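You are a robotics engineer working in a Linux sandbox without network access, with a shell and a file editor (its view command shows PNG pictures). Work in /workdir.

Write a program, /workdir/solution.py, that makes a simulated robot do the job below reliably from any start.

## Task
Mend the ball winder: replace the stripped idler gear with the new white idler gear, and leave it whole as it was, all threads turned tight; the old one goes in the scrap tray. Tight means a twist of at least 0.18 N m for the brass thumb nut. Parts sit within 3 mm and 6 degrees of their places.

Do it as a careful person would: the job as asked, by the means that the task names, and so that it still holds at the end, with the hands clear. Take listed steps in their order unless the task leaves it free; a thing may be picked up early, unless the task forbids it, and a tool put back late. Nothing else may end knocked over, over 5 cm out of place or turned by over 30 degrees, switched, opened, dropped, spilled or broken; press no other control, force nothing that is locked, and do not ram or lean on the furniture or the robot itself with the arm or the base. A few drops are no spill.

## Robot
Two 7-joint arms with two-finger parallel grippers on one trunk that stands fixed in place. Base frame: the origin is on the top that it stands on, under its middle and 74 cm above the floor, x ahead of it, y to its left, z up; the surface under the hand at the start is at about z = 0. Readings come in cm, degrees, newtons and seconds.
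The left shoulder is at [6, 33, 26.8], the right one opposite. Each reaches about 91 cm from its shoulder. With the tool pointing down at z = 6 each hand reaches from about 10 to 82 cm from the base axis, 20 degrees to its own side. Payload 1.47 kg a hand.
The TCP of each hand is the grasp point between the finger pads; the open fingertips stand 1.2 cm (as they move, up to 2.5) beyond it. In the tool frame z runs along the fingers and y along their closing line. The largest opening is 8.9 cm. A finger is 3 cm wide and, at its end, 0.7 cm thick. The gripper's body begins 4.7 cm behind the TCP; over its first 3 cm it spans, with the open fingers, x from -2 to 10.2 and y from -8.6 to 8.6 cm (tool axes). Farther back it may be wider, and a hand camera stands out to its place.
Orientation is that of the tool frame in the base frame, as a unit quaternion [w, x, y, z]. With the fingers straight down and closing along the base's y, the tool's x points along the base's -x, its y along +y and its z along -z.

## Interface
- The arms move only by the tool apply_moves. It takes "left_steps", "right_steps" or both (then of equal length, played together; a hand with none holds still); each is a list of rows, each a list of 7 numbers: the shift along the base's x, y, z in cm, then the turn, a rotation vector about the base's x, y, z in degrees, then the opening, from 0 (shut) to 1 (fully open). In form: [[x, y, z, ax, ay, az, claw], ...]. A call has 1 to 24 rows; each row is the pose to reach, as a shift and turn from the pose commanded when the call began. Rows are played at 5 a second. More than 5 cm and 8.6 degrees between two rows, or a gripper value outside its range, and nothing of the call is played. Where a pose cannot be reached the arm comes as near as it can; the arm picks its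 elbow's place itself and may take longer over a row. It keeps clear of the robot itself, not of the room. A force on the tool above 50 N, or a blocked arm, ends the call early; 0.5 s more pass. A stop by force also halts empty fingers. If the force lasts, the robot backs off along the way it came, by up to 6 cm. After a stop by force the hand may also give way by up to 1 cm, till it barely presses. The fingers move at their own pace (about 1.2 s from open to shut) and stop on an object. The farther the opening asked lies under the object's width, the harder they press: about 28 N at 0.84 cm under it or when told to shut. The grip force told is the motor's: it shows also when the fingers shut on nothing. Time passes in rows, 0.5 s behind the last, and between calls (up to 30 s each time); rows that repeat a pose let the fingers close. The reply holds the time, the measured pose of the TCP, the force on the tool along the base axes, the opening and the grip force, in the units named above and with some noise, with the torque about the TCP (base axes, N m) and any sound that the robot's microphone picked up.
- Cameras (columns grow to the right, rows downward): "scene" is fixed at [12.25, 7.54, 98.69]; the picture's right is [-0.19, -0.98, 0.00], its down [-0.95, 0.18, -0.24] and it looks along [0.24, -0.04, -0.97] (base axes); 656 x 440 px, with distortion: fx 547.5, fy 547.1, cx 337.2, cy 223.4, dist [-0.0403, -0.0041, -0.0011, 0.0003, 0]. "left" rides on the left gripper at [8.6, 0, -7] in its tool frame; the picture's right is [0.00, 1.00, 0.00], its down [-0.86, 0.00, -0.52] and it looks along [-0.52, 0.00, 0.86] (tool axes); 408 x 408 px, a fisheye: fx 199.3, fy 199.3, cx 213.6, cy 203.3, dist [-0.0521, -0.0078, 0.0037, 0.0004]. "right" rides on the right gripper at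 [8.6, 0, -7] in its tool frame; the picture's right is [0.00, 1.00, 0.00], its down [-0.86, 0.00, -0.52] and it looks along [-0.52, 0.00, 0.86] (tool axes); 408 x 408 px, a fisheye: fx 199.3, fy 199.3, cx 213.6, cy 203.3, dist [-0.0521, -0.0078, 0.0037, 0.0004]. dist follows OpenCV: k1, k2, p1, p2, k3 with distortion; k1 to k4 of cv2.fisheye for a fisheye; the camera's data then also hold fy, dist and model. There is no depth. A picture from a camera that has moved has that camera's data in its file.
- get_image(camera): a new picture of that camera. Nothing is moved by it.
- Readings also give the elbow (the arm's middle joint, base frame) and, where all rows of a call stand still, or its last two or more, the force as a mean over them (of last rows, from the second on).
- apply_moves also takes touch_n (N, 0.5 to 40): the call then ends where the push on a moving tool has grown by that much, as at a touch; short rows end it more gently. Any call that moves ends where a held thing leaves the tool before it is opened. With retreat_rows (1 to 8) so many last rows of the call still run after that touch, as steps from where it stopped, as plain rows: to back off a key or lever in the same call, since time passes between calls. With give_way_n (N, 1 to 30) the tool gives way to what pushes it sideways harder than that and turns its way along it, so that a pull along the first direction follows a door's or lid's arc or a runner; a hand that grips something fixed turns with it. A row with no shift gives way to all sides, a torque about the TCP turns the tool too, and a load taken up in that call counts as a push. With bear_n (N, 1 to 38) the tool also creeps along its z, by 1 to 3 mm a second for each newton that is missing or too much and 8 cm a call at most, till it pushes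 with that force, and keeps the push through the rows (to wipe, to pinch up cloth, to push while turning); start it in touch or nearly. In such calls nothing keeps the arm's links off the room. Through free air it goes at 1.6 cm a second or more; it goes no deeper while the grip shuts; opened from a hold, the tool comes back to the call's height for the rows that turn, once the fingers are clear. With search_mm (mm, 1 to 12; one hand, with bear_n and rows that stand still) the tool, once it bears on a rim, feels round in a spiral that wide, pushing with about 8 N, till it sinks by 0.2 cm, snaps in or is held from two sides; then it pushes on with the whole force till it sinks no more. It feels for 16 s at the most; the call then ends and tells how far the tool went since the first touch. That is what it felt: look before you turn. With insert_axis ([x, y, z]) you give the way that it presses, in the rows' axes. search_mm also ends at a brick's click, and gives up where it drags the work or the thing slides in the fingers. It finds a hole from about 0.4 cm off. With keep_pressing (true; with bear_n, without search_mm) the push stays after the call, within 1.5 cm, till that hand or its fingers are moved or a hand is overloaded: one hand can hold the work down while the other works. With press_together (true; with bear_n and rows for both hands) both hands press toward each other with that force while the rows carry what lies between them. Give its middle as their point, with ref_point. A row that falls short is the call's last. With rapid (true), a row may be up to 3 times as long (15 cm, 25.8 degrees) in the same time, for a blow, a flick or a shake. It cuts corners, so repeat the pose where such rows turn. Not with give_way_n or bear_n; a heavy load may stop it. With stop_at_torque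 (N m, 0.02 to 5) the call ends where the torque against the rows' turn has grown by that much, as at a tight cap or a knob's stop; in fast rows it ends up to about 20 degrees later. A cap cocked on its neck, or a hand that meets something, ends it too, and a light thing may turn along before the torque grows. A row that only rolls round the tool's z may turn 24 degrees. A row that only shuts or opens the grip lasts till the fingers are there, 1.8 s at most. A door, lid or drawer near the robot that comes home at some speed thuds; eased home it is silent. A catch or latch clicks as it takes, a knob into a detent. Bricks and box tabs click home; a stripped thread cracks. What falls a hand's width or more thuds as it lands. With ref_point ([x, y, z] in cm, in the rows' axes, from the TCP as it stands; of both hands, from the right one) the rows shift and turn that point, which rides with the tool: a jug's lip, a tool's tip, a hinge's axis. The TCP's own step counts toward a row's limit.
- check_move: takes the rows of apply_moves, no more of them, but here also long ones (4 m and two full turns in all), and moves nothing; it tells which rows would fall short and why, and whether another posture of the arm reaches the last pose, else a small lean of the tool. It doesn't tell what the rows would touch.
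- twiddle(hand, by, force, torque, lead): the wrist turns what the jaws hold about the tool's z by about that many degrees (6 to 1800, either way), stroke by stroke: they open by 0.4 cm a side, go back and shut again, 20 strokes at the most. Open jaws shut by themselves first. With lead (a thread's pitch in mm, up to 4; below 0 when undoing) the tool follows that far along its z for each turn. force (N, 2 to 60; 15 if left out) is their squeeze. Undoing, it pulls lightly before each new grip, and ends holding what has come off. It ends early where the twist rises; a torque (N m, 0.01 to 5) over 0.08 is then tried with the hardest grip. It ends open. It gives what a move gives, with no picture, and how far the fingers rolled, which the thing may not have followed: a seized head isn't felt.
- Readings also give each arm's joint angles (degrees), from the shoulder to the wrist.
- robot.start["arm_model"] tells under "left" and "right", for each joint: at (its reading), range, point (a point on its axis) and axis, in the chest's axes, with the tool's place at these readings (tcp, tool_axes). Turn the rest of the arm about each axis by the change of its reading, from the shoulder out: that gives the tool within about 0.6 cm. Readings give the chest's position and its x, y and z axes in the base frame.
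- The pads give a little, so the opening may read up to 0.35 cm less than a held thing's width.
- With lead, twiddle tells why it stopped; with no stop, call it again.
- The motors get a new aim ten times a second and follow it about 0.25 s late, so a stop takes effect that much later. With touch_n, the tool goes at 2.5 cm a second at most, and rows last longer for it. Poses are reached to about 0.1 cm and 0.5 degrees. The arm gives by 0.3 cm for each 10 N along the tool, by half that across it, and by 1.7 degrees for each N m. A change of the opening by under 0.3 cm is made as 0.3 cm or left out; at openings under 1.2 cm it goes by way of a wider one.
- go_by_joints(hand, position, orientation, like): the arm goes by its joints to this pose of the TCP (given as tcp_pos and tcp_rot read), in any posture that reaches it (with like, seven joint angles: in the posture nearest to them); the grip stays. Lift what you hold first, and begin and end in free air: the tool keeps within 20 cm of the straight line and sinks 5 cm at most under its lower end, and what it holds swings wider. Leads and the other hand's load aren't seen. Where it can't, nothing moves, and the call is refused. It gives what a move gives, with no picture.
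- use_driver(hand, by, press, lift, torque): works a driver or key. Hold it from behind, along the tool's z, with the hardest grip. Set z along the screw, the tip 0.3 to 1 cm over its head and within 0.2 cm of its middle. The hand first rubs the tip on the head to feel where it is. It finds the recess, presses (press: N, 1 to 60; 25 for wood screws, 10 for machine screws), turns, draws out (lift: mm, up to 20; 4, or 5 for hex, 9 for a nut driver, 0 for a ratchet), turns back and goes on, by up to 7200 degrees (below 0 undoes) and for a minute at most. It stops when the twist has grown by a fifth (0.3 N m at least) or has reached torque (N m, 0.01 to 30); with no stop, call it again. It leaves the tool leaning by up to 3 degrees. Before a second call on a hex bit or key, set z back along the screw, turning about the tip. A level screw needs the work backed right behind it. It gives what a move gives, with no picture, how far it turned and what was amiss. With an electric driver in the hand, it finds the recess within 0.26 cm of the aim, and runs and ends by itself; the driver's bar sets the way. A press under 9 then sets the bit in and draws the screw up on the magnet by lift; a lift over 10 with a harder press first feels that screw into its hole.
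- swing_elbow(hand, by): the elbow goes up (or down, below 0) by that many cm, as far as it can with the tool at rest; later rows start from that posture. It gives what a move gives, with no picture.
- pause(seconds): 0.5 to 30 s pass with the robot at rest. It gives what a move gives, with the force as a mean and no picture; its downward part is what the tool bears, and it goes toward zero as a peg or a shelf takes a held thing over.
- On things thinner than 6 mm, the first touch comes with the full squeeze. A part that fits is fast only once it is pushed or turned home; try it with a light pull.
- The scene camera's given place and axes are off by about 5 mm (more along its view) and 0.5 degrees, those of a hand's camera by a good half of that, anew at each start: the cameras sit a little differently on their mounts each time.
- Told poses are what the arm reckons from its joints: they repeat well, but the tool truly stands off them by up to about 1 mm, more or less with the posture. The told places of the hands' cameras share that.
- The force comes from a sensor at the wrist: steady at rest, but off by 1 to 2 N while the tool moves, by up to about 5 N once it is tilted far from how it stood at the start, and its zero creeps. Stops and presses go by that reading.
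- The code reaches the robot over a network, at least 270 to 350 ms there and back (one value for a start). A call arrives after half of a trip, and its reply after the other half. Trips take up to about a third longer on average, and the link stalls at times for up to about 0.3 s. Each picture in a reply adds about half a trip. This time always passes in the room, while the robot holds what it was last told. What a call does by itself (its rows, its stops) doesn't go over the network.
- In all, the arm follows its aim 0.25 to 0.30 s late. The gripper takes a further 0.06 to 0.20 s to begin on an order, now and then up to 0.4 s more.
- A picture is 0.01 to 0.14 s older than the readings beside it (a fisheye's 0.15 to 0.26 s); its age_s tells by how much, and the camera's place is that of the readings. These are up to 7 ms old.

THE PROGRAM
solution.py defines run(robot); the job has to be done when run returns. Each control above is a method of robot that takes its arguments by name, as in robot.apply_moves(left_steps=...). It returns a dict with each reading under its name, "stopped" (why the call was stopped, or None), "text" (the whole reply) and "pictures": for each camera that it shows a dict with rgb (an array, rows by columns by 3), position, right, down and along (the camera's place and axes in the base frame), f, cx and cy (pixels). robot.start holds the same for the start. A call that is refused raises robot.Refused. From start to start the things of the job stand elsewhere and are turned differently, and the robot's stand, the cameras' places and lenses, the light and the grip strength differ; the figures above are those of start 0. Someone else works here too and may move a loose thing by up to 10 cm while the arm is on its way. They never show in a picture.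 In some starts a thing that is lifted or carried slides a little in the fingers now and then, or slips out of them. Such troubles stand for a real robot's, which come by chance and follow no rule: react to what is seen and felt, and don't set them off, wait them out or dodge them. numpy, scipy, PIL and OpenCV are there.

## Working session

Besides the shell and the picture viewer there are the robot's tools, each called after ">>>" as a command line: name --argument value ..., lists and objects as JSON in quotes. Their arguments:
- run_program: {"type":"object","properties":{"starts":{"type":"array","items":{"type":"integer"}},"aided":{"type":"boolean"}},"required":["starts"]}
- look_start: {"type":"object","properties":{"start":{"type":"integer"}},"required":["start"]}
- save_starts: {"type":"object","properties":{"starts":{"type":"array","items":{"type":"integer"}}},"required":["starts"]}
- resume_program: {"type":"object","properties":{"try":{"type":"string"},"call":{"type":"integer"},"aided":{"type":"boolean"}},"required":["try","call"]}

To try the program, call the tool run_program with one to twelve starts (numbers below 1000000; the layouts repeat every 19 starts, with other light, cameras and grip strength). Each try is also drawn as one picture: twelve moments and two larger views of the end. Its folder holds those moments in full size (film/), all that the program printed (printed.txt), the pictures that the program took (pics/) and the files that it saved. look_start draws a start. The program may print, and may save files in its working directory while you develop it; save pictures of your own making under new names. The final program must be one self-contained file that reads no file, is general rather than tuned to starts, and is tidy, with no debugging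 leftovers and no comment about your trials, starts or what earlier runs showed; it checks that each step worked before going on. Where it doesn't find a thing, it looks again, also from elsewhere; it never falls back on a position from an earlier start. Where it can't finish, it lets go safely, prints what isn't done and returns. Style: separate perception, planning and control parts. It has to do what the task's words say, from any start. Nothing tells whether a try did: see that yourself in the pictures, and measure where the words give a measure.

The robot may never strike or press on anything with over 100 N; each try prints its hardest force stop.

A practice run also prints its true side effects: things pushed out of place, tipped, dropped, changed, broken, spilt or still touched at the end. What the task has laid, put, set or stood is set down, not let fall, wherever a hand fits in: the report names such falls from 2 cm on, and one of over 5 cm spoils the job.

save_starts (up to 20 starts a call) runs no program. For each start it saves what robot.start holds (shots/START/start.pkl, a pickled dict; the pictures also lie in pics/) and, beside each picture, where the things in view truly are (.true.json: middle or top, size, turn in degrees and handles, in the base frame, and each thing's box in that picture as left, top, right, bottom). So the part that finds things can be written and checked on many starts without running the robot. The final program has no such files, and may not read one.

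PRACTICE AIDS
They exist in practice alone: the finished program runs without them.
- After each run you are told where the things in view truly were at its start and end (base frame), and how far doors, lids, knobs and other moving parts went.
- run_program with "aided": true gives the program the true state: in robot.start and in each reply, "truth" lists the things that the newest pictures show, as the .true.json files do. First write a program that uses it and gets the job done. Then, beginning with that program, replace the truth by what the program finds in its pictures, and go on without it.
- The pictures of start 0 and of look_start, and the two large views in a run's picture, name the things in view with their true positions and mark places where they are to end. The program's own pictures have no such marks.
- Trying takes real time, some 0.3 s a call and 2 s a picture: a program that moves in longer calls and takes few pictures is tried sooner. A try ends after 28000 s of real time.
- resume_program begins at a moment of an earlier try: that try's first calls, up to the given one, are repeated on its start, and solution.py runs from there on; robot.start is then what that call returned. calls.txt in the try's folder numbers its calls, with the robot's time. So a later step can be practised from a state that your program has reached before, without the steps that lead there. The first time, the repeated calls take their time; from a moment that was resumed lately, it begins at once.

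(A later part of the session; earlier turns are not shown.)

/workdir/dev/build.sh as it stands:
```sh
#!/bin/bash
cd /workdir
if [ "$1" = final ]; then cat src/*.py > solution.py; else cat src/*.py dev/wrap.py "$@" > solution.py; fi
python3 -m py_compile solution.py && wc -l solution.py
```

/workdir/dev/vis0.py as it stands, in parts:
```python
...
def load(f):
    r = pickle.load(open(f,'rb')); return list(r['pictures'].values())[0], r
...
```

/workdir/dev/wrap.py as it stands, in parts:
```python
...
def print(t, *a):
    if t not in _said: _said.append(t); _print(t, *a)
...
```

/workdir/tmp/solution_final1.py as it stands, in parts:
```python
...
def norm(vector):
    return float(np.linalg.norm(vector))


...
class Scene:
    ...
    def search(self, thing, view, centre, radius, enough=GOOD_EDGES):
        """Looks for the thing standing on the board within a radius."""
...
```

View /workdir/runs/028_start58/film.png

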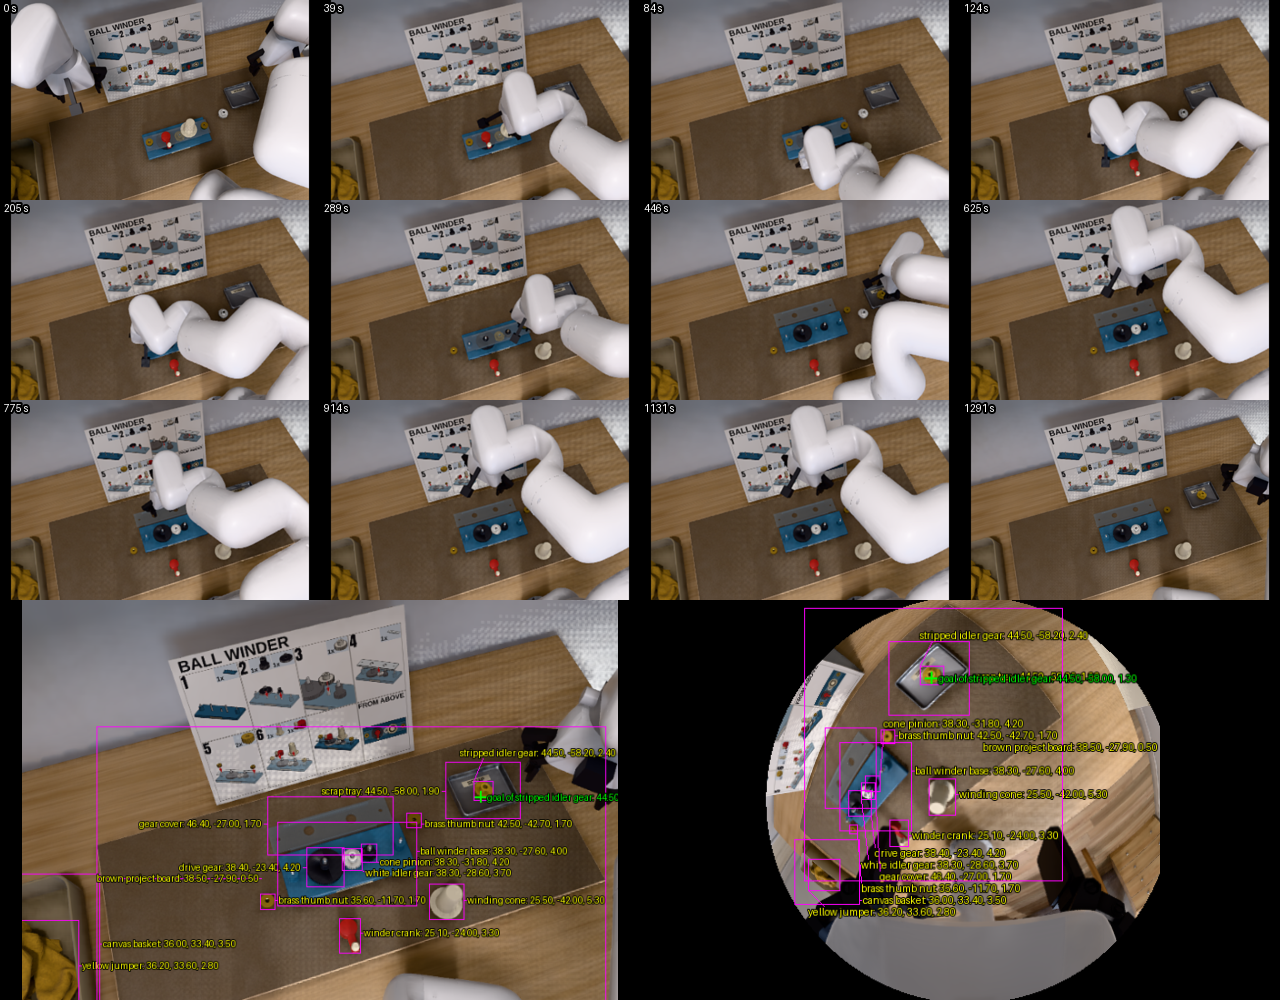

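```bash
cd /workdir; ls runs/028_start58/pics | grep png | tr '\n' ' '; echo; grep -n get_image runs/028_start58/calls.txt | cut -d: -f2 | tr '\n' ';' | cut -c1-2500; echo; awk '/== taking off the cover/{p=1} /== fitting the white/{exit} p' runs/026_start48/log.txt | grep -v settle | cut -c1-190; cat dev/wrap.py
```

```text
000_left.png 000_right.png 000_scene.png 006_right.png 008_right.png 011_right.png 014_right.png 016_right.png 019_right.png 022_right.png 031_right.png 040_right.png 045_right.png 049_right.png 058_right.png 067_right.png 071_right.png 074_right.png 141_right.png 149_right.png 153_right.png 156_right.png 218_right.png 225_right.png 229_right.png 232_right.png 239_right.png 248_right.png 250_right.png 253_right.png 256_right.png 258_right.png 260_right.png 262_right.png 264_right.png 266_right.png 270_right.png 277_right.png 285_right.png 287_right.png 290_right.png 293_right.png 297_right.png 300_right.png 309_right.png 316_right.png 320_right.png 324_right.png 326_right.png 331_right.png 335_right.png 344_right.png 348_right.png 353_right.png 355_right.png 359_right.png 363_right.png 372_right.png 376_right.png 381_right.png 383_right.png 387_right.png 391_right.png 400_right.png 404_right.png 408_right.png 411_right.png 415_right.png 419_right.png 428_right.png 432_right.png 436_right.png 438_right.png 443_right.png 447_right.png 455_right.png 460_right.png 464_right.png 466_right.png 470_right.png 474_right.png 483_right.png 487_right.png 491_right.png 493_right.png 498_right.png 502_right.png 510_right.png 514_right.png 519_right.png 521_right.png 525_right.png 529_right.png 538_right.png 542_right.png 546_right.png 548_right.png 552_right.png 556_right.png 565_right.png 569_right.png 573_right.png 575_right.png 579_right.png 584_right.png 592_right.png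 596_right.png 600_right.png 602_right.png 606_right.png 611_right.png 
4 11.8 s get_image;6 15.7 s get_image;8 19.5 s get_image;10 24.9 s get_image;12 28.9 s get_image;14 33.2 s get_image;17 37.7 s get_image;24 48.4 s get_image;31 59.1 s get_image;35 65.4 s get_image;38 70.0 s get_image;45 80.2 s get_image;52 90.8 s get_image;55 96.0 s get_image;58 100.5 s get_image;113 214.3 s get_image;120 224.8 s get_image;123 229.5 s get_image;126 234.1 s get_image;181 346.6 s get_image;188 357.2 s get_image;191 361.0 s get_image;194 366.4 s get_image;201 377.2 s get_image;209 389.0 s get_image;211 391.4 s get_image;214 395.8 s get_image;216 399.6 s get_image;218 403.4 s get_image;220 406.1 s get_image;222 409.8 s get_image;224 413.7 s get_image;226 417.4 s get_image;229 423.3 s get_image;236 435.4 s get_image;243 446.1 s get_image;245 448.5 s get_image;248 454.5 s get_image;251 458.1 s get_image;255 464.5 s get_image;258 468.5 s get_image;266 483.4 s get_image;272 501.0 s get_image;276 509.1 s get_image;280 517.4 s get_image;282 521.0 s get_image;286 530.9 s get_image;290 540.8 s get_image;298 573.3 s get_image;302 581.4 s get_image;306 589.7 s get_image;308 593.1 s get_image;312 602.9 s get_image;316 612.8 s get_image;324 645.1 s get_image;328 653.3 s get_image;332 661.4 s get_image;334 665.0 s get_image;338 674.8 s get_image;342 684.7 s get_image;350 716.2 s get_image;354 724.3 s get_image;358 732.7 s get_image;360 736.2 s get_image;364 746.0 s get_image;368 756.0 s get_image;376 788.4 s get_image;380 796.8 s get_image;384 805.0 s get_image;386 808.6 s get_image;390 818.5 s get_image;394 828.4 s get_image;402 860.5 s get_image;406 868.6 s get_image;410 877.0 s get_image;412 880.6 s get_image;416 890.6 s get_image;420 900.5 s get_image;428 933.5 s get_image;432 941.7 s get_image;436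 950.1 s get_image;438 953.6 s get_image;442 963.2 s get_image;446 972.9 s get_image;454 1005.1 s get_image;458 1013.2 s get_image;462 1021.6 s get_image;464 1025.1 s get_image;468 1035.5 s get_image;472 1045.9 s get_image;480 1078.0 s get_image;484 1086.0 s get_image;488 1094.5 s get_image;490 1098.0 s get_image;494 1107.7 s get_image;498 1117.7 s get_image;506 1151.3 s get_image;510 1159.4 s get_image;514 1167.9 s get_image;516 1171.6 s get_image;520 1181.3 s get_image;524 1191.0 s get_image;532 1222.8 s get_image;536 1231.0 s get_image;540 1239.4 s get_image;542 1242.8 s get_image;546 1252.5 s get_image;550 1262.4 s get_image;

== taking off the cover
#190 r t=369 2 [0.   0.   2.19 0.   0.   0.   0.79]  p=[ 37.44 -17.05   9.86] f=90.5 tl=0.2 F=[ 0.  -0.8 -0.7] T=0.00 o=6.97 j7=-63 
#191 r t=371 6 [ -6.84 -16.     2.14  -0.16   0.16  -0.23   0.79]  p=[ 30.58 -33.09  11.9 ] f=90.2 tl=0.1 F=[ 0.  -1.  -0.9] T=0.00 o=6.97 j7=-80 
#192 picture
   follow_winder winder -> True [ 30.65 -33.06   0.9 ]  e=0.81/1078 cpu=0.3
#193 r t=373 1 [ 0.07  0.03  0.   -0.08  0.08 -0.1   0.79]  p=[ 30.71 -32.97  11.99] f=90.2 tl=0.2 F=[ 0.1 -1.  -0.7] T=-0.01 o=6.97 j7=-80 
#194 r t=377 12 [-0.06 -0.09 -5.74  0.16  0.   -0.1   0.79] {'touch_n': 4.0} p=[ 30.64 -33.14   6.2 ] f=89.7 tl=0.1 F=[-0.2 -0.9 -0.6] T=0.00 o=6.97 j7=-80 
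#195 picture
   follow_winder winder -> True [ 30.63 -33.01   0.9 ]  e=0.71/997 cpu=0.4
#196 r t=379 1 [-0.01  0.13  0.05  0.08 -0.08  0.48  0.79]  p=[ 30.64 -32.97   6.2 ] f=90.3 tl=0.1 F=[-0.1 -0.8 -0.4] T=0.00 o=6.97 j7=-80 
#197 r t=381 2 [0. 0. 0. 0. 0. 0. 0.]  p=[ 30.63 -32.99   6.25] f=90.2 tl=0.1 F=[ 0.  -1.3 -0.3] T=0.01 o=5.4 j7=-80 
#198 r t=384 10 [0.  0.  2.7 0.  0.  0.  0. ] {'touch_n': 14} p=[ 30.66 -33.     8.94] f=90.2 tl=0.1 F=[-0.1 -0.9 -1.5] T=-0.01 o=5.4 j7=-80 
  > park right ['']
#199 r t=385 1 [0.   0.   0.45 0.   0.   0.   0.  ]  p=[ 30.61 -32.99   9.4 ] f=90.2 tl=0.3 F=[ 0.1 -0.8 -1.8] T=-0.01 o=5.4 j7=-80 
#200 r t=387 4 [11.02  0.03 -0.01  0.   -0.24 -0.01  0.  ]  p=[ 41.75 -32.98   9.35] f=90.6 tl=0.2 F=[ 0.2 -0.7 -1.7] T=-0.01 o=5.4 j7=-87 
#201 r t=389 3 [-0.12  0.02 -3.   -0.08  0.16 -0.49  0.  ]  p=[ 41.51 -32.93   6.34] f=90.2 tl=0.2 F=[ 0.1 -1.  -1.7] T=-0.01 o=5.4 j7=-88 
#202 picture
   pose_in_hand cover -> moved [ 0.05 -0.07 -0.01] [-0.45 -0.   -0.14] [ 41.56 -33.02   3.88]  e=0.89/340 cpu=0.1
#203 r t=390 1 [ 0.07  0.02  0.    0.37  0.16 -0.01  0.  ]  p=[ 41.61 -32.87   6.4 ] f=90.2 tl=0.4 F=[ 0.1 -0.9 -1.3] T=-0.01 o=5.4 j7=-89 
#204 r t=392 5 [-0.03 -0.04 -2.44  0.05 -0.16 -0.01  0.  ] {'touch_n': 3.0} p=[ 41.59 -32.93   3.97] f=90.1 tl=0.3 F=[ 0.1 -0.7 -1.2] T=0.00 o=5.4 j7=-92 
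#205 r t=394 10 [-0.01  0.02 -1.81  0.13 -0.08  0.07  0.  ] {'touch_n': 3.0} p=[ 41.65 -32.91   3.46] f=90.2 tl=0.4 F=[ 0.3 -1.  -0.8] T=0.01 o=5.4 j7=-92 stopped in row 5 (right hand): the 
#206 r t=396 4 [0. 0. 0. 0. 0. 0. 0.]  p=[ 41.67 -32.91   3.47] f=90.2 tl=0.3 F=[ 0.1 -1.1 -1.4] T=0.00 o=5.4 j7=-92 
#207 r t=398 2 [0.   0.   0.   0.   0.   0.   0.79]  p=[ 41.61 -32.95   3.45] f=90.2 tl=0.3 F=[ 0.1 -0.6 -0.4] T=0.00 o=7.04 j7=-92 
#208 r t=400 4 [0.   0.   4.   0.   0.   0.   0.79]  p=[ 41.61 -32.97   7.49] f=90.0 tl=0.3 F=[ 0.1 -0.7 -0.4] T=-0.01 o=7.04 j7=-88 
#209 picture
   confirm cover -> True [ 41.58 -33.01   0.9 ]  e=0.86/370 cpu=0.2
== scrapping the stripped gear
#210 r t=402 1 [0.   0.   1.   0.   0.   0.   0.57]  p=[ 41.53 -32.94   8.42] f=90.1 tl=0.3 F=[ 0.1 -0.6 -0.8] T=-0.01 o=5.04 j7=-87 
#211 r t=403 4 [-10.9   -1.07   3.58  -0.24   0.08   0.07   0.57]  p=[ 30.64 -34.06  11.94] f=90.0 tl=0.5 F=[-0.2 -0.7 -0.4] T=0.00 o=5.04 j7=-82 
#212 picture
   follow_winder winder -> True [ 31.24 -33.05   0.9 ]  e=0.82/714 cpu=0.4
#213 r t=406 1 [ 0.6   0.01  0.   -0.32  0.32 -0.23  0.57]  p=[ 31.26 -33.98  11.97] f=90.0 tl=0.3 F=[ 0.2 -0.8 -0.1] T=0.00 o=5.04 j7=-82 
#214 r t=409 14 [-0.02 -0.07 -6.72 -0.   -0.32 -0.23  0.57] {'touch_n': 4.0} p=[ 31.26 -34.06   5.3 ] f=89.5 tl=0.4 F=[ 0.  -0.7 -0.5] T=-0.01 o=5.04 j7=-81 
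#215 picture
   follow_winder winder -> True [ 31.25 -33.01   0.9 ]  e=0.73/624 cpu=0.3
#216 r t=411 1 [-0.01  0.05 -0.05  0.41  0.08  0.52  0.57]  p=[ 31.23 -34.04   5.23] f=90.0 tl=0.3 F=[-0.1 -0.8 -0.9] T=-0.01 o=5.04 j7=-83 
#217 r t=413 2 [0. 0. 0. 0. 0. 0. 0.]  p=[ 31.21 -34.02   5.2 ] f=90.0 tl=0.3 F=[ 0.  -0.6 -0.3] T=-0.01 o=3.47 j7=-83 
#218 r t=416 9 [0.  0.  2.5 0.  0.  0.  0. ] {'touch_n': 14} p=[ 31.26 -34.03   7.72] f=90.0 tl=0.3 F=[-0.2 -0.6 -0.7] T=-0.01 o=3.47 j7=-82 
#219 r t=417 2 [0.   0.   2.82 0.   0.   0.   0.  ]  p=[ 31.23 -33.98  10.6 ] f=90.0 tl=0.3 F=[ 0.  -0.9 -0.6] T=-0.01 o=3.47 j7=-82 
#220 r t=420 11 [  8.38 -29.1   -0.06  -0.     0.     0.03   0.  ]  p=[ 39.68 -63.18  10.53] f=90.0 tl=0.3 F=[ 0.  -0.9 -0.6] T=0.00 o=3.47 j7=-140 
#221 r t=422 3 [-0.07  0.1  -3.63 -0.    0.    0.03  0.  ]  p=[ 39.57 -63.02   6.93] f=90.0 tl=0.3 F=[ 0.2 -0.5 -0.6] T=0.00 o=3.47 j7=-145 
#222 picture
   pose_in_hand stripped gear -> moved [-0.    0.   -0.08] [0. 0. 0.] [ 39.6  -63.     4.25]  e=0.74/105 cpu=0.1
   confirm scrap tray -> True [ 39.64 -63.28   0.9 ]  e=0.88/110 cpu=0.1
#223 r t=424 1 [ 0.04 -0.27  0.   -0.   -0.    0.03  0.  ]  p=[ 39.62 -63.27   6.89] f=90.0 tl=0.3 F=[ 0.1 -0.6 -0.8] T=0.00 o=3.47 j7=-145 
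#224 r t=426 5 [-0.01 -0.02 -2.31 -0.   -0.    0.03  0.  ] {'touch_n': 3.0} p=[ 39.59 -63.36   4.55] f=90.0 tl=0.3 F=[-0.2 -0.6 -0.5] T=0.00 o=3.47 j7=-148 
#225 r t=428 9 [ 0.02  0.07 -1.77 -0.   -0.    0.03  0.  ] {'touch_n': 3.0} p=[ 39.62 -63.35   3.9 ] f=90.0 tl=0.3 F=[-0.4 -0.6 -0.2] T=-0.01 o=3.47 j7=-149 stopped in row 6 (right hand): th
#226 r t=430 4 [0. 0. 0. 0. 0. 0. 0.]  p=[ 39.56 -63.27   3.91] f=90.0 tl=0.3 F=[-0.1 -0.7 -0.5] T=0.00 o=3.47 j7=-149 
#227 r t=431 2 [0.   0.   0.   0.   0.   0.   0.57]  p=[ 39.56 -63.28   3.91] f=90.0 tl=0.3 F=[-0.1 -0.9 -0.4] T=0.00 o=5.08 j7=-149 
#228 r t=433 4 [0.   0.   4.   0.   0.   0.   0.57]  p=[ 39.57 -63.19   7.91] f=90.0 tl=0.3 F=[-0.2 -0.7 -0.8] T=-0.01 o=5.08 j7=-144 
#229 picture
   confirm scrap tray -> True [ 39.66 -63.32   0.9 ]  e=0.84/120 cpu=0.1
   confirm stripped gear -> True [ 39.59 -63.27   1.3 ]  e=0.87/135 cpu=0.0


# ---- development wrapper ----
import pickle, time as _time
np.set_printoptions(suppress=True, precision=2, linewidth=250)
LOG = open('log.txt', 'w')
_print = print
def log(*a): _print(*a, file=LOG, flush=True)
_said = []
def print(t, *a):
    if t not in _said: _said.append(t); _print(t, *a)
class Proxy:
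    def __init__(s, robot):
        s._r = robot; s.start = robot.start; s.Refused = robot.Refused; s.n = 0; s.last = robot.start; s.truth = None; s.job = None
    def __getattr__(s, name):
        def call(**kw):
            r = getattr(s._r, name)(**kw); s.n += 1
            if name == 'get_image':
                d = dict(r); d['read'] = {k: v for k, v in s.last.items() if k != 'pictures'}
                if s.job:
                    sc = s.job.scene; h = next(h for h in s.job.hands if h.arm.side == kw['camera']); m = h.mount or Pose(); d['mount'] = (m.p, m.R)
                    d['belief'] = {t.name: (t.pose.p, t.pose.R, getattr(t, 'seated', None)) for t in (sc.board, *sc.things()) if t.pose is not None}
                    d['lost'] = [t.name for t in sc.things() if t.lost]; d['held'] = h.held and h.held.name
                pickle.dump(d, open(f'p{s.n:04d}.pkl', 'wb')); s.truth = r.get('truth'); log(f'#{s.n} picture')
                return r
            if 'clock' not in r: log(f'#{s.n} {name}', r['text'][:200].replace('\n', ' | ')); return r
            s.last = r; side = kw.get('hand') or ('left' if 'left_steps' in kw else 'right')
            P = Pose(R=Rotation.from_quat(np.roll(r[side+'_tcp_rot'], -1)).as_matrix())
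            keys = ('clock','left_','right_','chest','left joints','right joints','stops so far')
            extra = ' | '.join(l[:170] for l in r['text'].split('\n') if not l.startswith(keys))
            rows = kw.get(side+'_steps'); o = {k: v for k, v in kw.items() if 'steps' not in k}
            log(f"#{s.n} {side[0]} t={r['clock']:.0f} {len(rows) if rows else name} {np.array(rows[-1]) if rows else ''} {o or ''} p={np.array(r[side+'_tcp_pos'])} f={wrap(P.facing):.1f} tl={180-P.tilt:.1f} F={np.array(r[side+'_force'])} T={r[side+'_wrist_torque'][2]:.2f} o={r[side+'_opening']} j7={r[side+'_joint angles'][6]:.0f} {extra}")
            return r
        return call
NAMES = {'cone':'winding cone','crank':'winder crank','cover':'gear cover','stripped gear':'stripped idler gear','white gear':'white idler gear','winder':'ball winder base','scrap tray':'scrap tray'}
def vs_truth(thing, pose=None):
    pose = pose or thing.pose
    if not PROXY.truth or pose is None: return ''
    T = [t for t in PROXY.truth if t['name'] == NAMES.get(thing.name, 'brass thumb nut') and 'centre' in t]
    if not T: return 'no truth'
    mid = {'cone':[0,0,4.35],'crank':[-1.4,0,2.4],'cover':[0,0,.8],'winder':[0,0,3.05],'scrap tray':[0,0,1]}.get(thing.name, [0,0,1.05 if 'gear' in thing.name else .8])
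    c = pose(mid); t = min(T, key=lambda t: norm(c-t['centre']))
    dy = wrap(pose.yaw - t['yaw'] - (90 if thing.name == 'crank' else 0), min(thing.period, 180)) if thing.period else 0
    return f"err={c-t['centre']} dyaw={dy:.1f} tilt={pose.tilt:.1f}/{t.get('tilt')}"
LAST = {'e': (0, 0), 'c': 0}
def trace(cls, name, thing=None):
    fn = getattr(cls, name)
    def wrapped(self, *a, **k):
        t0 = _time.process_time(); r = fn(self, *a, **k); th = thing(self, *a); pose = r if isinstance(r, Pose) else th.pose
        what = f'moved {r.p-th.pose.p} {rotation_vector(r.R@th.pose.R.T)}' if isinstance(r, Pose) else r
        log(f"   {name} {th.name} -> {what} {pose.p if pose else None} {vs_truth(th, pose)} e={LAST['e'][0]:.2f}/{LAST['e'][1]} cpu={_time.process_time()-t0:.1f}" + (f" dz={LAST['fit'].p[2]-pose.p[2]:.2f}" if name == 'sits_home' else '')); return r
    setattr(cls, name, wrapped)
for _n in ('confirm', 'search', 'pose_in_hand', 'sits_home', 'locate', 'patches'): trace(Scene, _n, lambda s, t, *a: t)
for _n in ('follow_winder', 'survey', 'find_winder'): trace(Scene, _n, lambda s, *a: s.base)
_em, _cm, _fe, _settle = edge_match, colour_match, fit_edges, Scene.settle
def edge_match(*a): LAST['e'] = _em(*a); return LAST['e']
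def colour_match(*a): LAST['c'] = _cm(*a); return LAST['c']
def fit_edges(*a, **k): LAST['fit'] = _fe(*a, **k); return LAST['fit']
def settle(self, thing, pose, views, *a, **k):
    r = _settle(self, thing, pose, views, *a, **k); log(f"      settle {thing.name} {r[0].p} e={LAST['e'][0]:.2f}/{LAST['e'][1]} c={LAST['c']:.2f} s={r[1]:.2f} moved={norm(r[0].p-pose.p):.2f}"); return r
Scene.settle = settle
def announce(cls, name):
    fn = getattr(cls, name)
    def wrapped(self, *a, **k):
        log(f"  > {name} {self.arm.side} {[getattr(x, 'name', '') for x in a]}"); return fn(self, *a, **k)
    setattr(cls, name, wrapped)
for _n in ('survey', 'find_fallen', 'reach_aslant', 'park', 'drag'): announce(Hand, _n)
_attempt = Repair.attempt
def attempt(self, name, action, *things):
    def act(*a):
        log(f'== {name}')
        try: return action(*a)
        except (Setback, self.robot.Refused) as e: log(f'!! SETBACK {e}'); raise
    return _attempt(self, name, act, *things)
Repair.attempt = attempt
def run(robot):
    global PROXY
    PROXY = Proxy(robot); job = Repair(PROXY); PROXY.job = job
    job.run(); print('time', PROXY.last['clock'], 'calls', PROXY.n)
```

```bash
cd /workdir && python3 - <<'E'
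from PIL import Image
d='/workdir/runs/028_start58/'
ims=[Image.open(d+'pics/%03d_right.png'%i).convert('RGB').resize((612,612)) for i in (232,239,248,250)]
W=Image.new('RGB',(612*2,612*2))
for i,im in enumerate(ims): W.paste(im,((i%2)*612,(i//2)*612))
W.save('/workdir/tmp/v58.png')
E
sed -n 190,212p runs/028_start58/calls.txt; grep -h -A12 "== taking off the cover" runs/02[26]_start*/log.txt | grep -c . ; python3 - <<'E'
import re,glob
import numpy as np
for f in sorted(glob.glob('/workdir/runs/02[26]_start*/log.txt')):
    step=None; last=None; out=[]
    for l in open(f):
        if l.startswith('== '): step=l[3:].strip()
        m=re.match(r'\s+(follow_winder|survey) winder -> True \[([^\]]*)\]',l)
        if m:
            p=np.array(m.group(2).split(),float)
            if last is not None and np.linalg.norm(p-last)>0.22: out.append((step,(p-last).round(2)[:2].tolist()))
            last=p
    if out: print(f.split('/')[-2],out)
E
```

```text
190 360.7 s apply_moves
191 361.0 s get_image
192 362.8 s apply_moves
193 366.1 s apply_moves
194 366.4 s get_image
195 368.0 s apply_moves
196 369.9 s apply_moves
197 372.7 s apply_moves
198 373.8 s apply_moves
199 375.4 s apply_moves
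200 376.9 s apply_moves
201 377.2 s get_image
202 378.6 s apply_moves
203 380.5 s apply_moves
204 382.1 s apply_moves
205 383.4 s apply_moves
206 385.1 s apply_moves
207 386.7 s apply_moves
208 388.6 s apply_moves
209 389.0 s get_image
210 391.1 s apply_moves
211 391.4 s get_image
212 393.8 s apply_moves
335
022_start34 [('scrapping the stripped gear', [0.31, 0.01])]
026_start45 [('fitting the nut by the cone', [0.2, 0.11])]
026_start48 [('scrapping the stripped gear', [0.61, -0.04])]
026_start50 [('scrapping the stripped gear', [0.33, 0.09])]
```

View /workdir/tmp/v58.png

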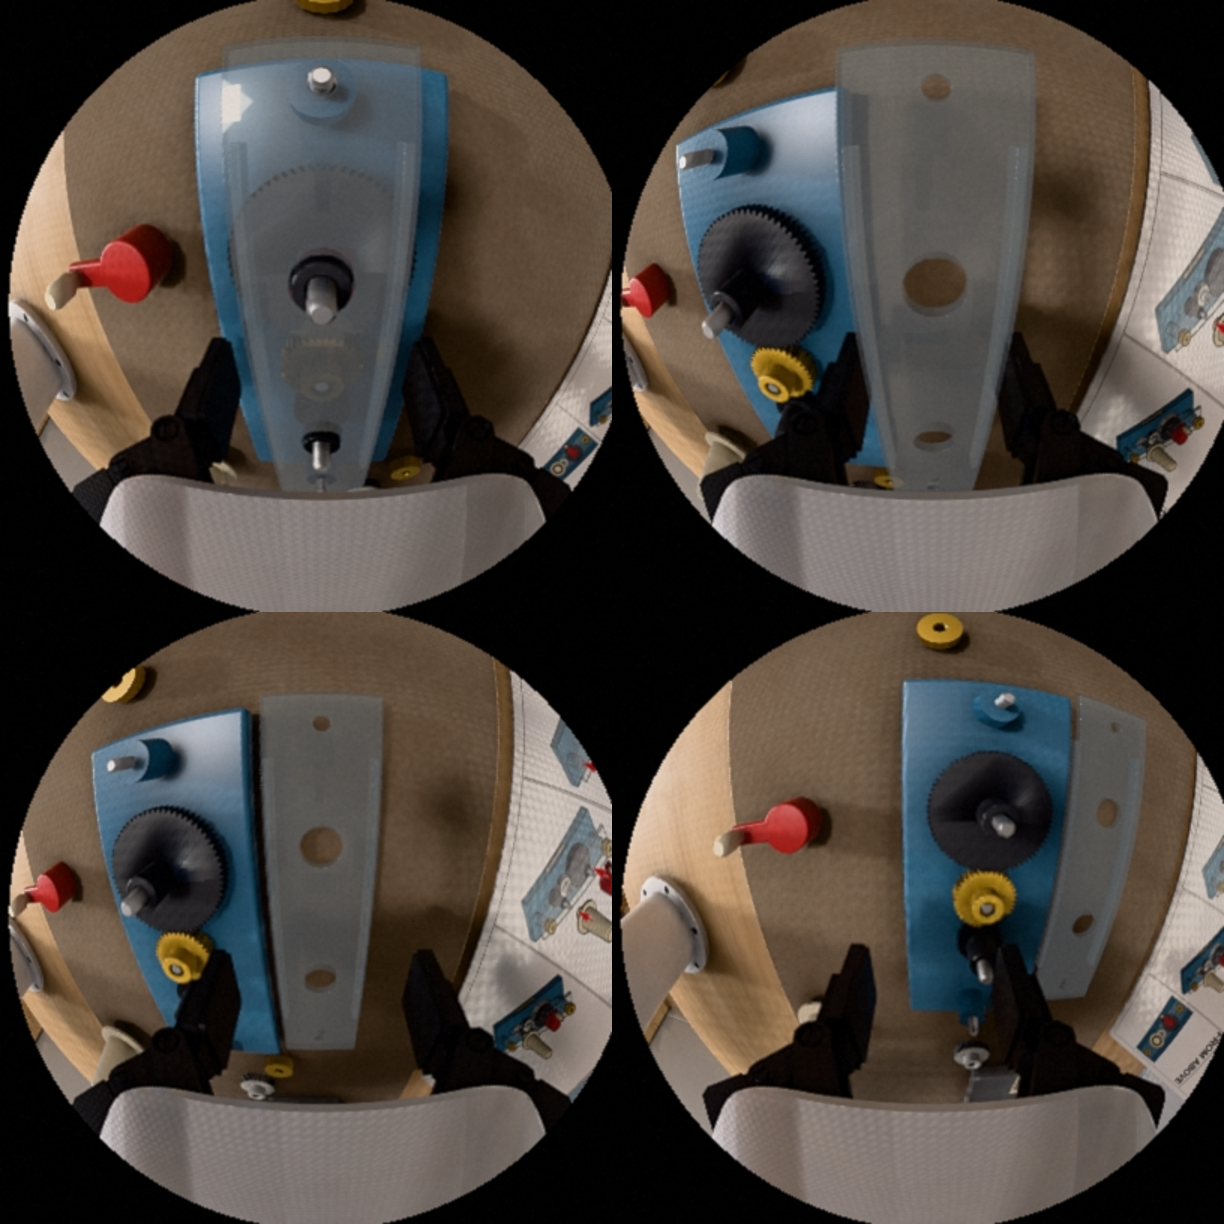

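```bash
cd /workdir && dev/build.sh; cat dev/mkresume.py; cat dev/t5.py | head -40; grep -n "bulk\|\.shape\b" src/5*.py src/6*.py src/7*.py | cut -c1-170; awk '/== fitting the crank/{p=1} p' runs/026_start47/log.txt | grep -v settle | cut -c1-190 | grep -B8 -A22 "heard: pop" | head -60
```

```text
2306 solution.py
# writes tmp/e_resume.py: restores the program's belief from a saved picture, then runs the given code
import pickle,sys,numpy as np
r=pickle.load(open(sys.argv[1],'rb')); side=list(r['pictures'])[0]
B={k:(p.tolist(),R.tolist(),s) for k,(p,R,s) in r['belief'].items()}
open('/workdir/tmp/e_resume.py','w').write(f'''
def resume_init(self, robot):
    self.robot, self.scene = robot, Scene(); sc = self.scene
    self.hands = [Fitter(Arm(robot, side), sc) for side in ("right", "left")]
    B = {B!r}
    for t in (sc.board, sc.base, sc.tray, *sc.parts):
        p, R, s = B[t.name]; t.pose = Pose(p, R); t.lost = t.name in {r['lost']!r}
        if s is not None: t.seated = s
    if sc.crank.seated: sc.crank.seat = sc.base.pose.inverse() @ sc.crank.pose
    self.main = h = next(h for h in self.hands if h.arm.side == {side!r}); h.mount, h.oriented = Pose(*{[m.tolist() for m in r['mount']]!r}), True
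    for h in self.hands: h.arm.posture = {{'left': [35.9, -26.7, -16.4, 126.4, -7.4, 79.3, 0], 'right': [48.0, -18.4, -10.9, 116.5, -3.5, 81.6, 0]}}[h.arm.side]
Repair.__init__ = resume_init
def resume_run(self):
    sc = self.scene; hand = self.main
    {sys.argv[2]}
Repair.run = resume_run
''')
exec(open('/workdir/dev/lib.py').read())
import re, dataclasses
src = open('/workdir/dev/drops.py').read()
def scene_from(f):
    r = pickle.load(open(f,'rb')); sc = Scene()
    for t in (sc.board, sc.base, sc.tray, *sc.parts):
        if t.name in r['belief']:
            p,R,s = r['belief'][t.name]; t.pose = Pose(p,R)
            if s is not None: t.seated = s
            t.lost = t.name in r['lost']
    if sc.crank.seated: sc.crank.seat = sc.base.pose.inverse() @ sc.crank.pose
    v = loadview(f, Pose(*r['mount'])); sc.judge_light(v)
    return sc, v, r
OPQ = (dataclasses.replace(COVER[0], opaque=True),)
if __name__ == '__main__':
  for run in sorted(glob.glob('/workdir/runs/022_*')):
    step=''; pic=None
    for l in open(run+'/log.txt'):
        if l.startswith('=='): step=l[3:].strip()
        if m:=re.match(r'#(\d+) picture',l): pic=int(m[1])
        if 'follow_winder' in l and 'cover' in step:
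            sc,v,r = scene_from(f'{run}/p{pic:04d}.pkl')
            without = [sc.cover] if (sc.cover.seated and 'fitting' in step) else []
            bodies = [t.body for t in sc.winder() if t not in without]; others = sc.bodies(*(t for t in sc.winder() if t not in without))
            pose = align(bodies, [v], others, [span(.3,.05)]*2+[[0]]*3+[span(1.2,.3)]); pose = fit_edges(moved_together(bodies,pose),[v],others,[.3,.3,0,0,0,1])
            B = moved_together(bodies,pose); Bn=[b for b in B if b.solids is not COVER]
            O2 = others+[Body(OPQ, sc.cover.pose)]
            e1 = edge_match(B,[v],others); e2 = edge_match(Bn,[v],O2)
            bad = [edge_match(moved_together(Bn, pose.shifted(np.array(d))),[v],O2)[0] for d in ([.25,0,0],[0,.25,0],[0,.6,0],[.6,0,0])]
            bad1 = [edge_match(moved_together(B, pose.shifted(np.array(d))),[v],others)[0] for d in ([.25,0,0],[0,.25,0],[0,.6,0],[.6,0,0])]
            print(run[-2:], step[:3], pic, r['held'], '%.2f/%d %.2f/%d'%(*e1,*e2), np.array(bad1), np.array(bad))
            if pic>300 and run.endswith('37'): break
src/50_plan.py:151:    depths = shifts @ ups.T - (np.r_[part.shape.at(grip).corners(), [grip.p]] @ ups.T).min(axis=0)
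src/55_planner.py:54:        bodies = [*(thing.bulk for thing in self.scene.things(*without)), *extra]
src/55_planner.py:61:            cloud = np.r_[cloud, held.shape.at(grip).cloud(0.8)]
src/55_planner.py:163:        cloud = np.r_[self.plain_tool(part, seat)(hand_cloud(part.gap)), part.shape.at(seat).cloud(0.8)]
src/55_planner.py:189:        extra = [other.shape.at(pose) for other, pose in kept]
src/55_planner.py:197:        own, hand, present = part.shape.cloud(0.8), hand_cloud(grasp.gap), part.pose @ grip.inverse()
src/65_hand.py:164:        size = np.ptp(part.shape.corners(), axis=0)[1:].max()
#414 picture
   pose_in_hand crank -> moved [-0.01  0.01 -0.03] [-0.    0.    0.48] [ 30.23 -28.61   7.54]  e=0.76/120 cpu=0.1
   follow_winder winder -> True [ 30.3  -32.77   0.9 ]  e=0.79/1036 cpu=0.3
#415 r t=812 1 [ 0.1   0.03  0.    0.11 -0.   -0.27  0.  ]  p=[ 30.45 -28.71  10.59] f=-1.4 tl=0.5 F=[ 0.7 -1.2 -0.6] T=0.01 o=3.19 j7=7 
#416 r t=816 16 [-0.04  0.02 -2.48 -0.46 -0.11  0.19  0.  ] {'touch_n': 3.0} p=[ 30.46 -28.69   8.78] f=-1.4 tl=0.2 F=[ 0.4 -1.3  0. ] T=0.01 o=3.19 j7=8 stopped in row 13 (right hand): the 
#417 r t=817 4 [0. 0. 0. 0. 0. 0. 0.]  p=[ 30.46 -28.69   8.78] f=-1.4 tl=0.2 F=[ 0.2 -1.1 -0.2] T=0.01 o=3.19 j7=8 
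#418 r t=819 6 [0. 0. 0. 0. 0. 0. 0.] {'bear_n': 5, 'give_way_n': 1} p=[ 30.43 -28.71   8.77] f=-1.4 tl=0.3 F=[-0.5 -1.1  6.5] T=0.01 o=3.19 j7=8 
#419 r t=822 10 [0. 0. 0. 0. 0. 0. 0.] {'bear_n': 20, 'give_way_n': 2} p=[ 30.39 -28.67   8.65] f=-1.4 tl=0.6 F=[-1.  -3.2 20.7] T=0.00 o=3.19 j7=8 heard: snap
#420 r t=824 4 [0. 0. 0. 0. 0. 0. 0.] {'bear_n': 1} p=[ 30.24 -28.67   8.63] f=-1.3 tl=0.7 F=[5.9 1.3 2.7] T=0.02 o=3.19 j7=8 heard: pop
#421 r t=826 2 [0.   0.   0.   0.   0.   0.   0.54]  p=[ 30.24 -28.68   8.62] f=-1.3 tl=0.7 F=[ 0.9 -1.2 -0.6] T=0.01 o=4.81 j7=8 heard: snap
#422 r t=828 4 [0.   0.   4.   0.   0.   0.   0.54]  p=[ 29.91 -28.79  12.4 ] f=-1.3 tl=0.2 F=[ 1.  -1.4 -0.2] T=0.00 o=4.81 j7=7 
#423 picture
   follow_winder winder -> True [ 30.27 -32.78   0.9 ]  e=0.73/993 cpu=0.4
   sits_home crank -> True [ 30.27 -28.58   5.7 ]  e=0.76/136 cpu=0.0 dz=0.03
== fitting the cone
#424 r t=830 1 [0.   0.   1.42 0.   0.   0.   0.57]  p=[ 29.93 -28.76  13.78] f=-1.3 tl=0.3 F=[ 1.  -1.2 -0.4] T=0.00 o=5.08 j7=7 
#425 r t=833 12 [ -8.48 -19.19   0.04   0.09  -0.27  91.26   0.57]  p=[ 21.35 -47.99  13.72] f=90.2 tl=0.4 F=[ 0.8 -1.2 -0.5] T=0.00 o=5.08 j7=-103 
#426 r t=835 swing_elbow  {'hand': 'right', 'by': 25} p=[ 21.39 -47.93  13.79] f=89.9 tl=0.3 F=[ 0.9 -1.4 -0.5] T=0.00 o=5.08 j7=-128 right hand out of reach, approached as far as the arm ca
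#427 r t=836 1 [ 0.06 -0.02 -1.22 -0.24  0.08  0.08  0.57]  p=[ 21.44 -47.89  12.55] f=90.0 tl=0.2 F=[ 0.8 -1.2 -0.6] T=0.00 o=5.08 j7=-127 
#428 picture
   confirm cone -> True [ 21.42 -47.93   0.9 ]  e=0.86/205 cpu=0.1
#429 r t=838 1 [-0.02 -0.04  0.    0.16 -0.   -0.    0.57]  p=[ 21.5  -48.    12.58] f=89.8 tl=0.3 F=[ 0.7 -1.3 -0.4] T=0.00 o=5.08 j7=-127 
#430 r t=840 9 [-0.08  0.07 -4.38  0.24  0.08  0.16  0.57] {'touch_n': 4.0} p=[ 21.4  -47.93   8.16] f=90.0 tl=0.4 F=[ 0.8 -1.2 -0.4] T=0.01 o=5.08 j7=-127 
#431 picture
   confirm cone -> True [ 21.42 -47.91   0.9 ]  e=0.90/202 cpu=0.1
#432 r t=842 1 [ 0.02  0.02  0.04 -0.41 -0.08 -0.    0.57]  p=[ 21.41 -47.93   8.18] f=90.0 tl=0.3 F=[ 0.9 -1.1 -0.3] T=0.01 o=5.08 j7=-127 
#433 r t=844 2 [0. 0. 0. 0. 0. 0. 0.]  p=[ 21.42 -47.94   8.19] f=90.0 tl=0.3 F=[ 1.  -1.2 -0.1] T=0.01 o=3.49 j7=-127 
#434 picture
   confirm cone -> True [ 21.39 -47.91   0.9 ]  e=0.86/178 cpu=0.0
#435 r t=846 4 [0. 0. 1. 0. 0. 0. 0.] {'touch_n': 14} p=[ 21.39 -47.91   9.27] f=90.0 tl=0.3 F=[ 0.9 -1.4 -0.6] T=0.01 o=3.49 j7=-127 
#436 r t=848 4 [0.   0.   5.96 0.   0.   0.   0.  ]  p=[ 21.39 -47.9   15.22] f=90.0 tl=0.1 F=[ 1.3 -1.1 -1. ] T=0.00 o=3.49 j7=-127 
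```

>>> run_program --starts '[58]'

```text
start 58: the program ran to its end; ended at 1014 s after 507 calls; force stops 0; side effects: none; picture: runs/029_start58/film.png
truly, at the start (base frame, cm): drive gear middle [35.5, -23.8, 4.2], turned -90.0 degrees; cone pinion middle [35.5, -32.2, 4.2], turned -90.0 degrees; white idler gear middle [39.5, -48.2, 2.0], turned 156.0 degrees; gear cover middle [35.5, -28.0, 4.6], turned -90.0 degrees; brass thumb nut middle [35.5, -17.8, 6.2], turned -90.0 degrees; brass thumb nut middle [35.5, -38.2, 6.2], turned -90.0 degrees; winder crank middle [34.1, -23.8, 8.1], turned -90.0 degrees; winding cone middle [35.5, -32.2, 10.1], turned -90.0 degrees; stripped idler gear middle [35.5, -29.0, 3.7], turned -90.0 degrees; scrap tray top [44.5, -58.0, 1.3], turned -90.0 degrees; scrap tray middle [44.5, -58.0, 1.9], turned -90.0 degrees; winder leaflet middle [67.5, -28.0, 13.3], turned -90.0 degrees; ball winder base middle [35.5, -28.0, 4.0], turned -90.0 degrees; brown project board middle [38.5, -28.0, 0.5], turned -90.0 degrees
truly, at the end (base frame, cm): drive gear middle [35.3, -23.7, 4.2], turned -91.0 degrees; cone pinion middle [35.2, -32.1, 4.2], turned -91.0 degrees; white idler gear middle [35.2, -28.9, 3.7], turned 155.0 degrees; gear cover middle [35.2, -27.9, 4.6], turned -91.0 degrees; brass thumb nut middle [35.4, -17.7, 6.2], turned 77.0 degrees; brass thumb nut middle [35.2, -38.1, 6.2], turned 86.0 degrees; winder crank middle [33.9, -23.8, 8.1], turned -89.0 degrees; winding cone middle [35.2, -32.1, 10.1], turned -90.0 degrees; stripped idler gear middle [44.4, -58.2, 2.4], turned -90.0 degrees; scrap tray top [44.5, -58.0, 1.3], turned -90.0 degrees; scrap tray middle [44.5, -58.0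, 1.9], turned -90.0 degrees; yellow jumper middle [36.2, 33.6, 2.8], its own corners (two of the hem, then the upper outer ends) [[45.9, 32.3, 1.0], [27.7, 24.6, 0.8], [31.6, 32.0, 0.8], [35.7, 39.0, 0.9]], the middle of its top edge [37.7, 26.8, 0.6], 20% lying open; canvas basket middle [36.0, 33.4, 3.5], turned -90.0 degrees; ball winder base middle [35.3, -27.9, 4.0], turned -91.0 degrees; brown project board middle [38.5, -27.9, 0.5], turned -90.0 degrees
While fitting the crank: the crank slipped out of the fingers
The winder is mended.
time 1013.6 calls 507
```

```bash
cd /workdir && python3 - <<'E'
import re,glob
import numpy as np
np.set_printoptions(suppress=True,precision=2,linewidth=200)
def g(l,k): return np.array(re.search(k+r'=\[([^\]]*)\]',l).group(1).split(),float)
for f in sorted(glob.glob('/workdir/runs/02[69]_start*/log.txt')):
    L=[l for l in open(f) if l.startswith(('#','=='))]; step=''
    for i,l in enumerate(L):
        if l.startswith('=='): step=l[15:].strip()
        if "'bear_n': 20" in l:
            a,b,c,d,e=L[i-1:i+4]
            print(f.split('/')[-2][-2:],step[:6].ljust(6),'F5',g(a,'F'),'F20',g(b,'F'),'F1',g(c,'F'),'dp',g(b,'p')-g(a,'p'),g(c,'p')-g(b,'p'),'rise',g(e,'p')-g(d,'p'),[x.split('heard:')[1].strip() if 'heard' in x else '-' for x in (b,c,d,e)])
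E
python3 - <<'E'
import json,glob
f=sorted(glob.glob('/workdir/shots/*/pics/*scene.true.json'))[0]
d=json.load(open(f)); d=d if isinstance(d,list) else d.get('things',d)
for t in d:
    if 'cone' in t['name'] or 'crank' in t['name']: print(t)
E
grep -l "'centre'" -r /workdir/dev/*.py | head
```

```text
40 crank  F5 [-1.   1.4  5.7] F20 [-2.6  1.2 21.1] F1 [ 6.9 -3.9  0.8] dp [ 0.05  0.04 -0.13] [-0.01  0.    0.  ] rise [-0.37  0.15  3.8 ] ['snap', '-', '-', '-']
40 cone   F5 [-1.3  0.4  3.9] F20 [-1.8  3.1 20.4] F1 [ 6.2 -3.6 -1.2] dp [-0.08 -0.02 -0.19] [-0.04  0.05  0.02] rise [-0.33  0.22  3.83] ['snap', '-', '-', '-']
41 crank  F5 [ 0.1 -0.2  4.8] F20 [-1.1 -0.5 20.3] F1 [7.5 3.4 1.5] dp [-0.04 -0.03 -0.14] [-0.01  0.    0.01] rise [-0.46 -0.19  3.73] ['snap', '-', '-', '-']
41 cone   F5 [ 1.3 -0.5  4.1] F20 [-1.8 -0.6 19.5] F1 [8.6 1.7 1.6] dp [-0.01  0.02 -0.09] [-0.02  0.    0.  ] rise [-0.45 -0.08  3.69] ['snap', '-', '-', '-']
42 crank  F5 [-1.5 -0.2  4.9] F20 [-2.5 -1.2 20.5] F1 [6.5 1.2 2. ] dp [-0.05  0.   -0.14] [-0.05  0.    0.  ] rise [-0.44 -0.14  3.68] ['snap', '-', '-', '-']
42 cone   F5 [-1.2 -0.3  3.7] F20 [-1.4  1.2 18. ] F1 [ 5.8  1.1 -0.3] dp [-0.11  0.04 -0.15] [-0.01 -0.01  0.  ] rise [-0.3   0.    3.81] ['snap', '-', '-', '-']
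43 crank  F5 [-0.6 -0.1  4.4] F20 [-2.3 -1.2 20.2] F1 [ 4.6 -4.5  3.9] dp [-0.06  0.05 -0.14] [0.   0.01 0.  ] rise [-0.45  0.23  3.66] ['snap', '-', '-', '-']
43 cone   F5 [-0.8  0.   5.4] F20 [-1.2  0.9 19.2] F1 [ 7.  -5.3  0.1] dp [-0.07  0.   -0.12] [-0.01  0.01  0.01] rise [-0.39  0.33  3.71] ['snap', '-', '-', '-']
44 crank  F5 [-1.3  0.7  6.2] F20 [-0.5  1.1 18.4] F1 [ 3.9 -2.2  5. ] dp [-0.03  0.04 -0.09] [-0.03  0.01  0.  ] rise [-0.35  0.2   3.72] ['snap', '-', '-', '-']
44 cone   F5 [-0.3 -1.1  4.6] F20 [-1.   0.9 19.6] F1 [ 5.9 -4.2  2.8] dp [ 0.   -0.05 -0.13] [-0.02  0.01  0.01] rise [-0.36  0.3   3.76] ['snap', '-', '-', '-']
45 crank  F5 [-1.8  0.9  5.1] F20 [-1.3  0.2 18.3] F1 [ 6.8 -4.1  0.2] dp [-0.04  0.06 -0.13] [-0.01  0.    0.  ] rise [-0.43  0.23  3.76] ['snap', '-', '-', '-']
45 cone   F5 [-0.8  0.1  4. ] F20 [-1.   0.2 17.5] F1 [ 7.  -6.1 -1.3] dp [-0.04 -0.02 -0.13] [-0.01  0.01  0.  ] rise [-0.4   0.3   3.83] ['snap', '-', '-', '-']
46 crank  F5 [0.2 0.5 4.7] F20 [-1.2  0.7 19. ] F1 [ 7.1 -3.8  0.3] dp [-0.02  0.07 -0.12] [-0.01  0.    0.  ] rise [-0.36  0.24  3.78] ['snap', '-', '-', '-']
46 cone   F5 [-0.7  0.9  5.9] F20 [-0.3  0.2 18.8] F1 [ 5.2 -4.9  1.7] dp [-0.04  0.02 -0.09] [-0.01  0.01  0.  ] rise [-0.42  0.3   3.75] ['snap', '-', '-', '-']
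47 crank  F5 [-0.5 -1.1  6.5] F20 [-1.  -3.2 20.7] F1 [5.9 1.3 2.7] dp [-0.04  0.04 -0.12] [-0.15  0.   -0.02] rise [-0.33 -0.11  3.78] ['snap', 'pop', 'snap', '-']
47 cone   F5 [1.7 0.2 3.2] F20 [ 0.5 -0.2 19.7] F1 [ 9.4 -3.   0.5] dp [ 0.04  0.07 -0.16] [-0.02  0.01  0.  ] rise [-0.52  0.07  3.65] ['snap', '-', '-', '-']
48 crank  F5 [-1.1 -1.7  5.7] F20 [-0.9 -0.7 19.5] F1 [ 7.6 -0.9  0.9] dp [-0.02  0.06 -0.11] [-0.01  0.    0.  ] rise [-0.57 -0.07  3.73] ['snap', '-', '-', '-']
48 cone   F5 [ 0.2 -0.2  3.3] F20 [-2.5 -1.5 20.4] F1 [ 9.1 -3.  -0.4] dp [ 0.01  0.06 -0.12] [-0.04  0.    0.  ] rise [-0.56  0.11  3.64] ['snap', '-', '-', '-']
49 crank  F5 [-0.5 -0.1  4.9] F20 [-2.2  1.1 18.8] F1 [ 5.6 -3.   0.5] dp [-0.05 -0.01 -0.11] [0.   0.01 0.  ] rise [-0.41  0.19  3.8 ] ['snap', '-', '-', '-']
49 cone   F5 [-0.6  0.2  4.3] F20 [-0.7 -0.3 17.3] F1 [ 6.5 -6.3  0.6] dp [-0.05  0.01 -0.11] [-0.01  0.01  0.  ] rise [-0.38  0.25  3.72] ['snap', '-', '-', '-']
50 crank  F5 [0.6 1.7 3. ] F20 [-0.7 -0.6 19.1] F1 [8.5 1.9 0.3] dp [-0.03  0.01 -0.09] [-0.01  0.    0.  ] rise [-0.42 -0.14  3.72] ['snap', '-', '-', '-']
50 cone   F5 [0.6 0.2 4.4] F20 [ 0.   0.  19.2] F1 [7.6 1.9 0.5] dp [ 0.08 -0.01 -0.15] [-0.01 -0.01  0.  ] rise [-0.45  0.    3.85] ['snap', '-', '-', '-']
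51 crank  F5 [-0.8  1.2  5.6] F20 [-2.4 -0.6 19.8] F1 [6.1 3.1 1.4] dp [-0.03  0.02 -0.11] [-0.01 -0.01  0.  ] rise [-0.47 -0.15  3.65] ['snap', '-', '-', '-']
51 cone   F5 [-0.9  0.1  5.6] F20 [-2.8  0.2 18.7] F1 [6.5 2.5 1.3] dp [ 0.01  0.   -0.11] [-0.03 -0.01  0.  ] rise [-0.46 -0.13  3.73] ['snap', '-', '-', '-']
58 crank  F5 [ 0.4 -0.7  4.6] F20 [-1.6 -2.5 20.4] F1 [7.1 0.3 2.1] dp [ 0.01 -0.04 -0.15] [0. 0. 0.] rise [-0.45 -0.23  3.7 ] ['snap', '-', '-', '-']
58 cone   F5 [-1.1  0.2  5.8] F20 [-1.4  1.6 20.7] F1 [ 8.5  2.9 -0.8] dp [ 0.    0.05 -0.1 ] [-0.02  0.    0.  ] rise [-0.45 -0.02  3.77] ['snap', '-', '-', '-']
{'name': 'winder crank', 'centre': [34.1, 16.2, 8.1], 'size': [3.2, 6.0, 4.8], 'yaw': -90.0, 'tilt': 0, 'foot_top_z': [5.7, 10.5], 'box': [243, 228, 264, 263]}
{'name': 'winding cone', 'centre': [35.5, 7.8, 10.1], 'size': [5.8, 5.8, 8.7], 'yaw': -90.0, 'tilt': 0, 'foot_top_z': [5.7, 14.4], 'box': [284, 209, 318, 245]}
/workdir/dev/base.py
/workdir/dev/e10.py
/workdir/dev/e_drop.py
/workdir/dev/lib.py
/workdir/dev/t11.py
/workdir/dev/t12.py
/workdir/dev/t2.py
/workdir/dev/wrap.py
```

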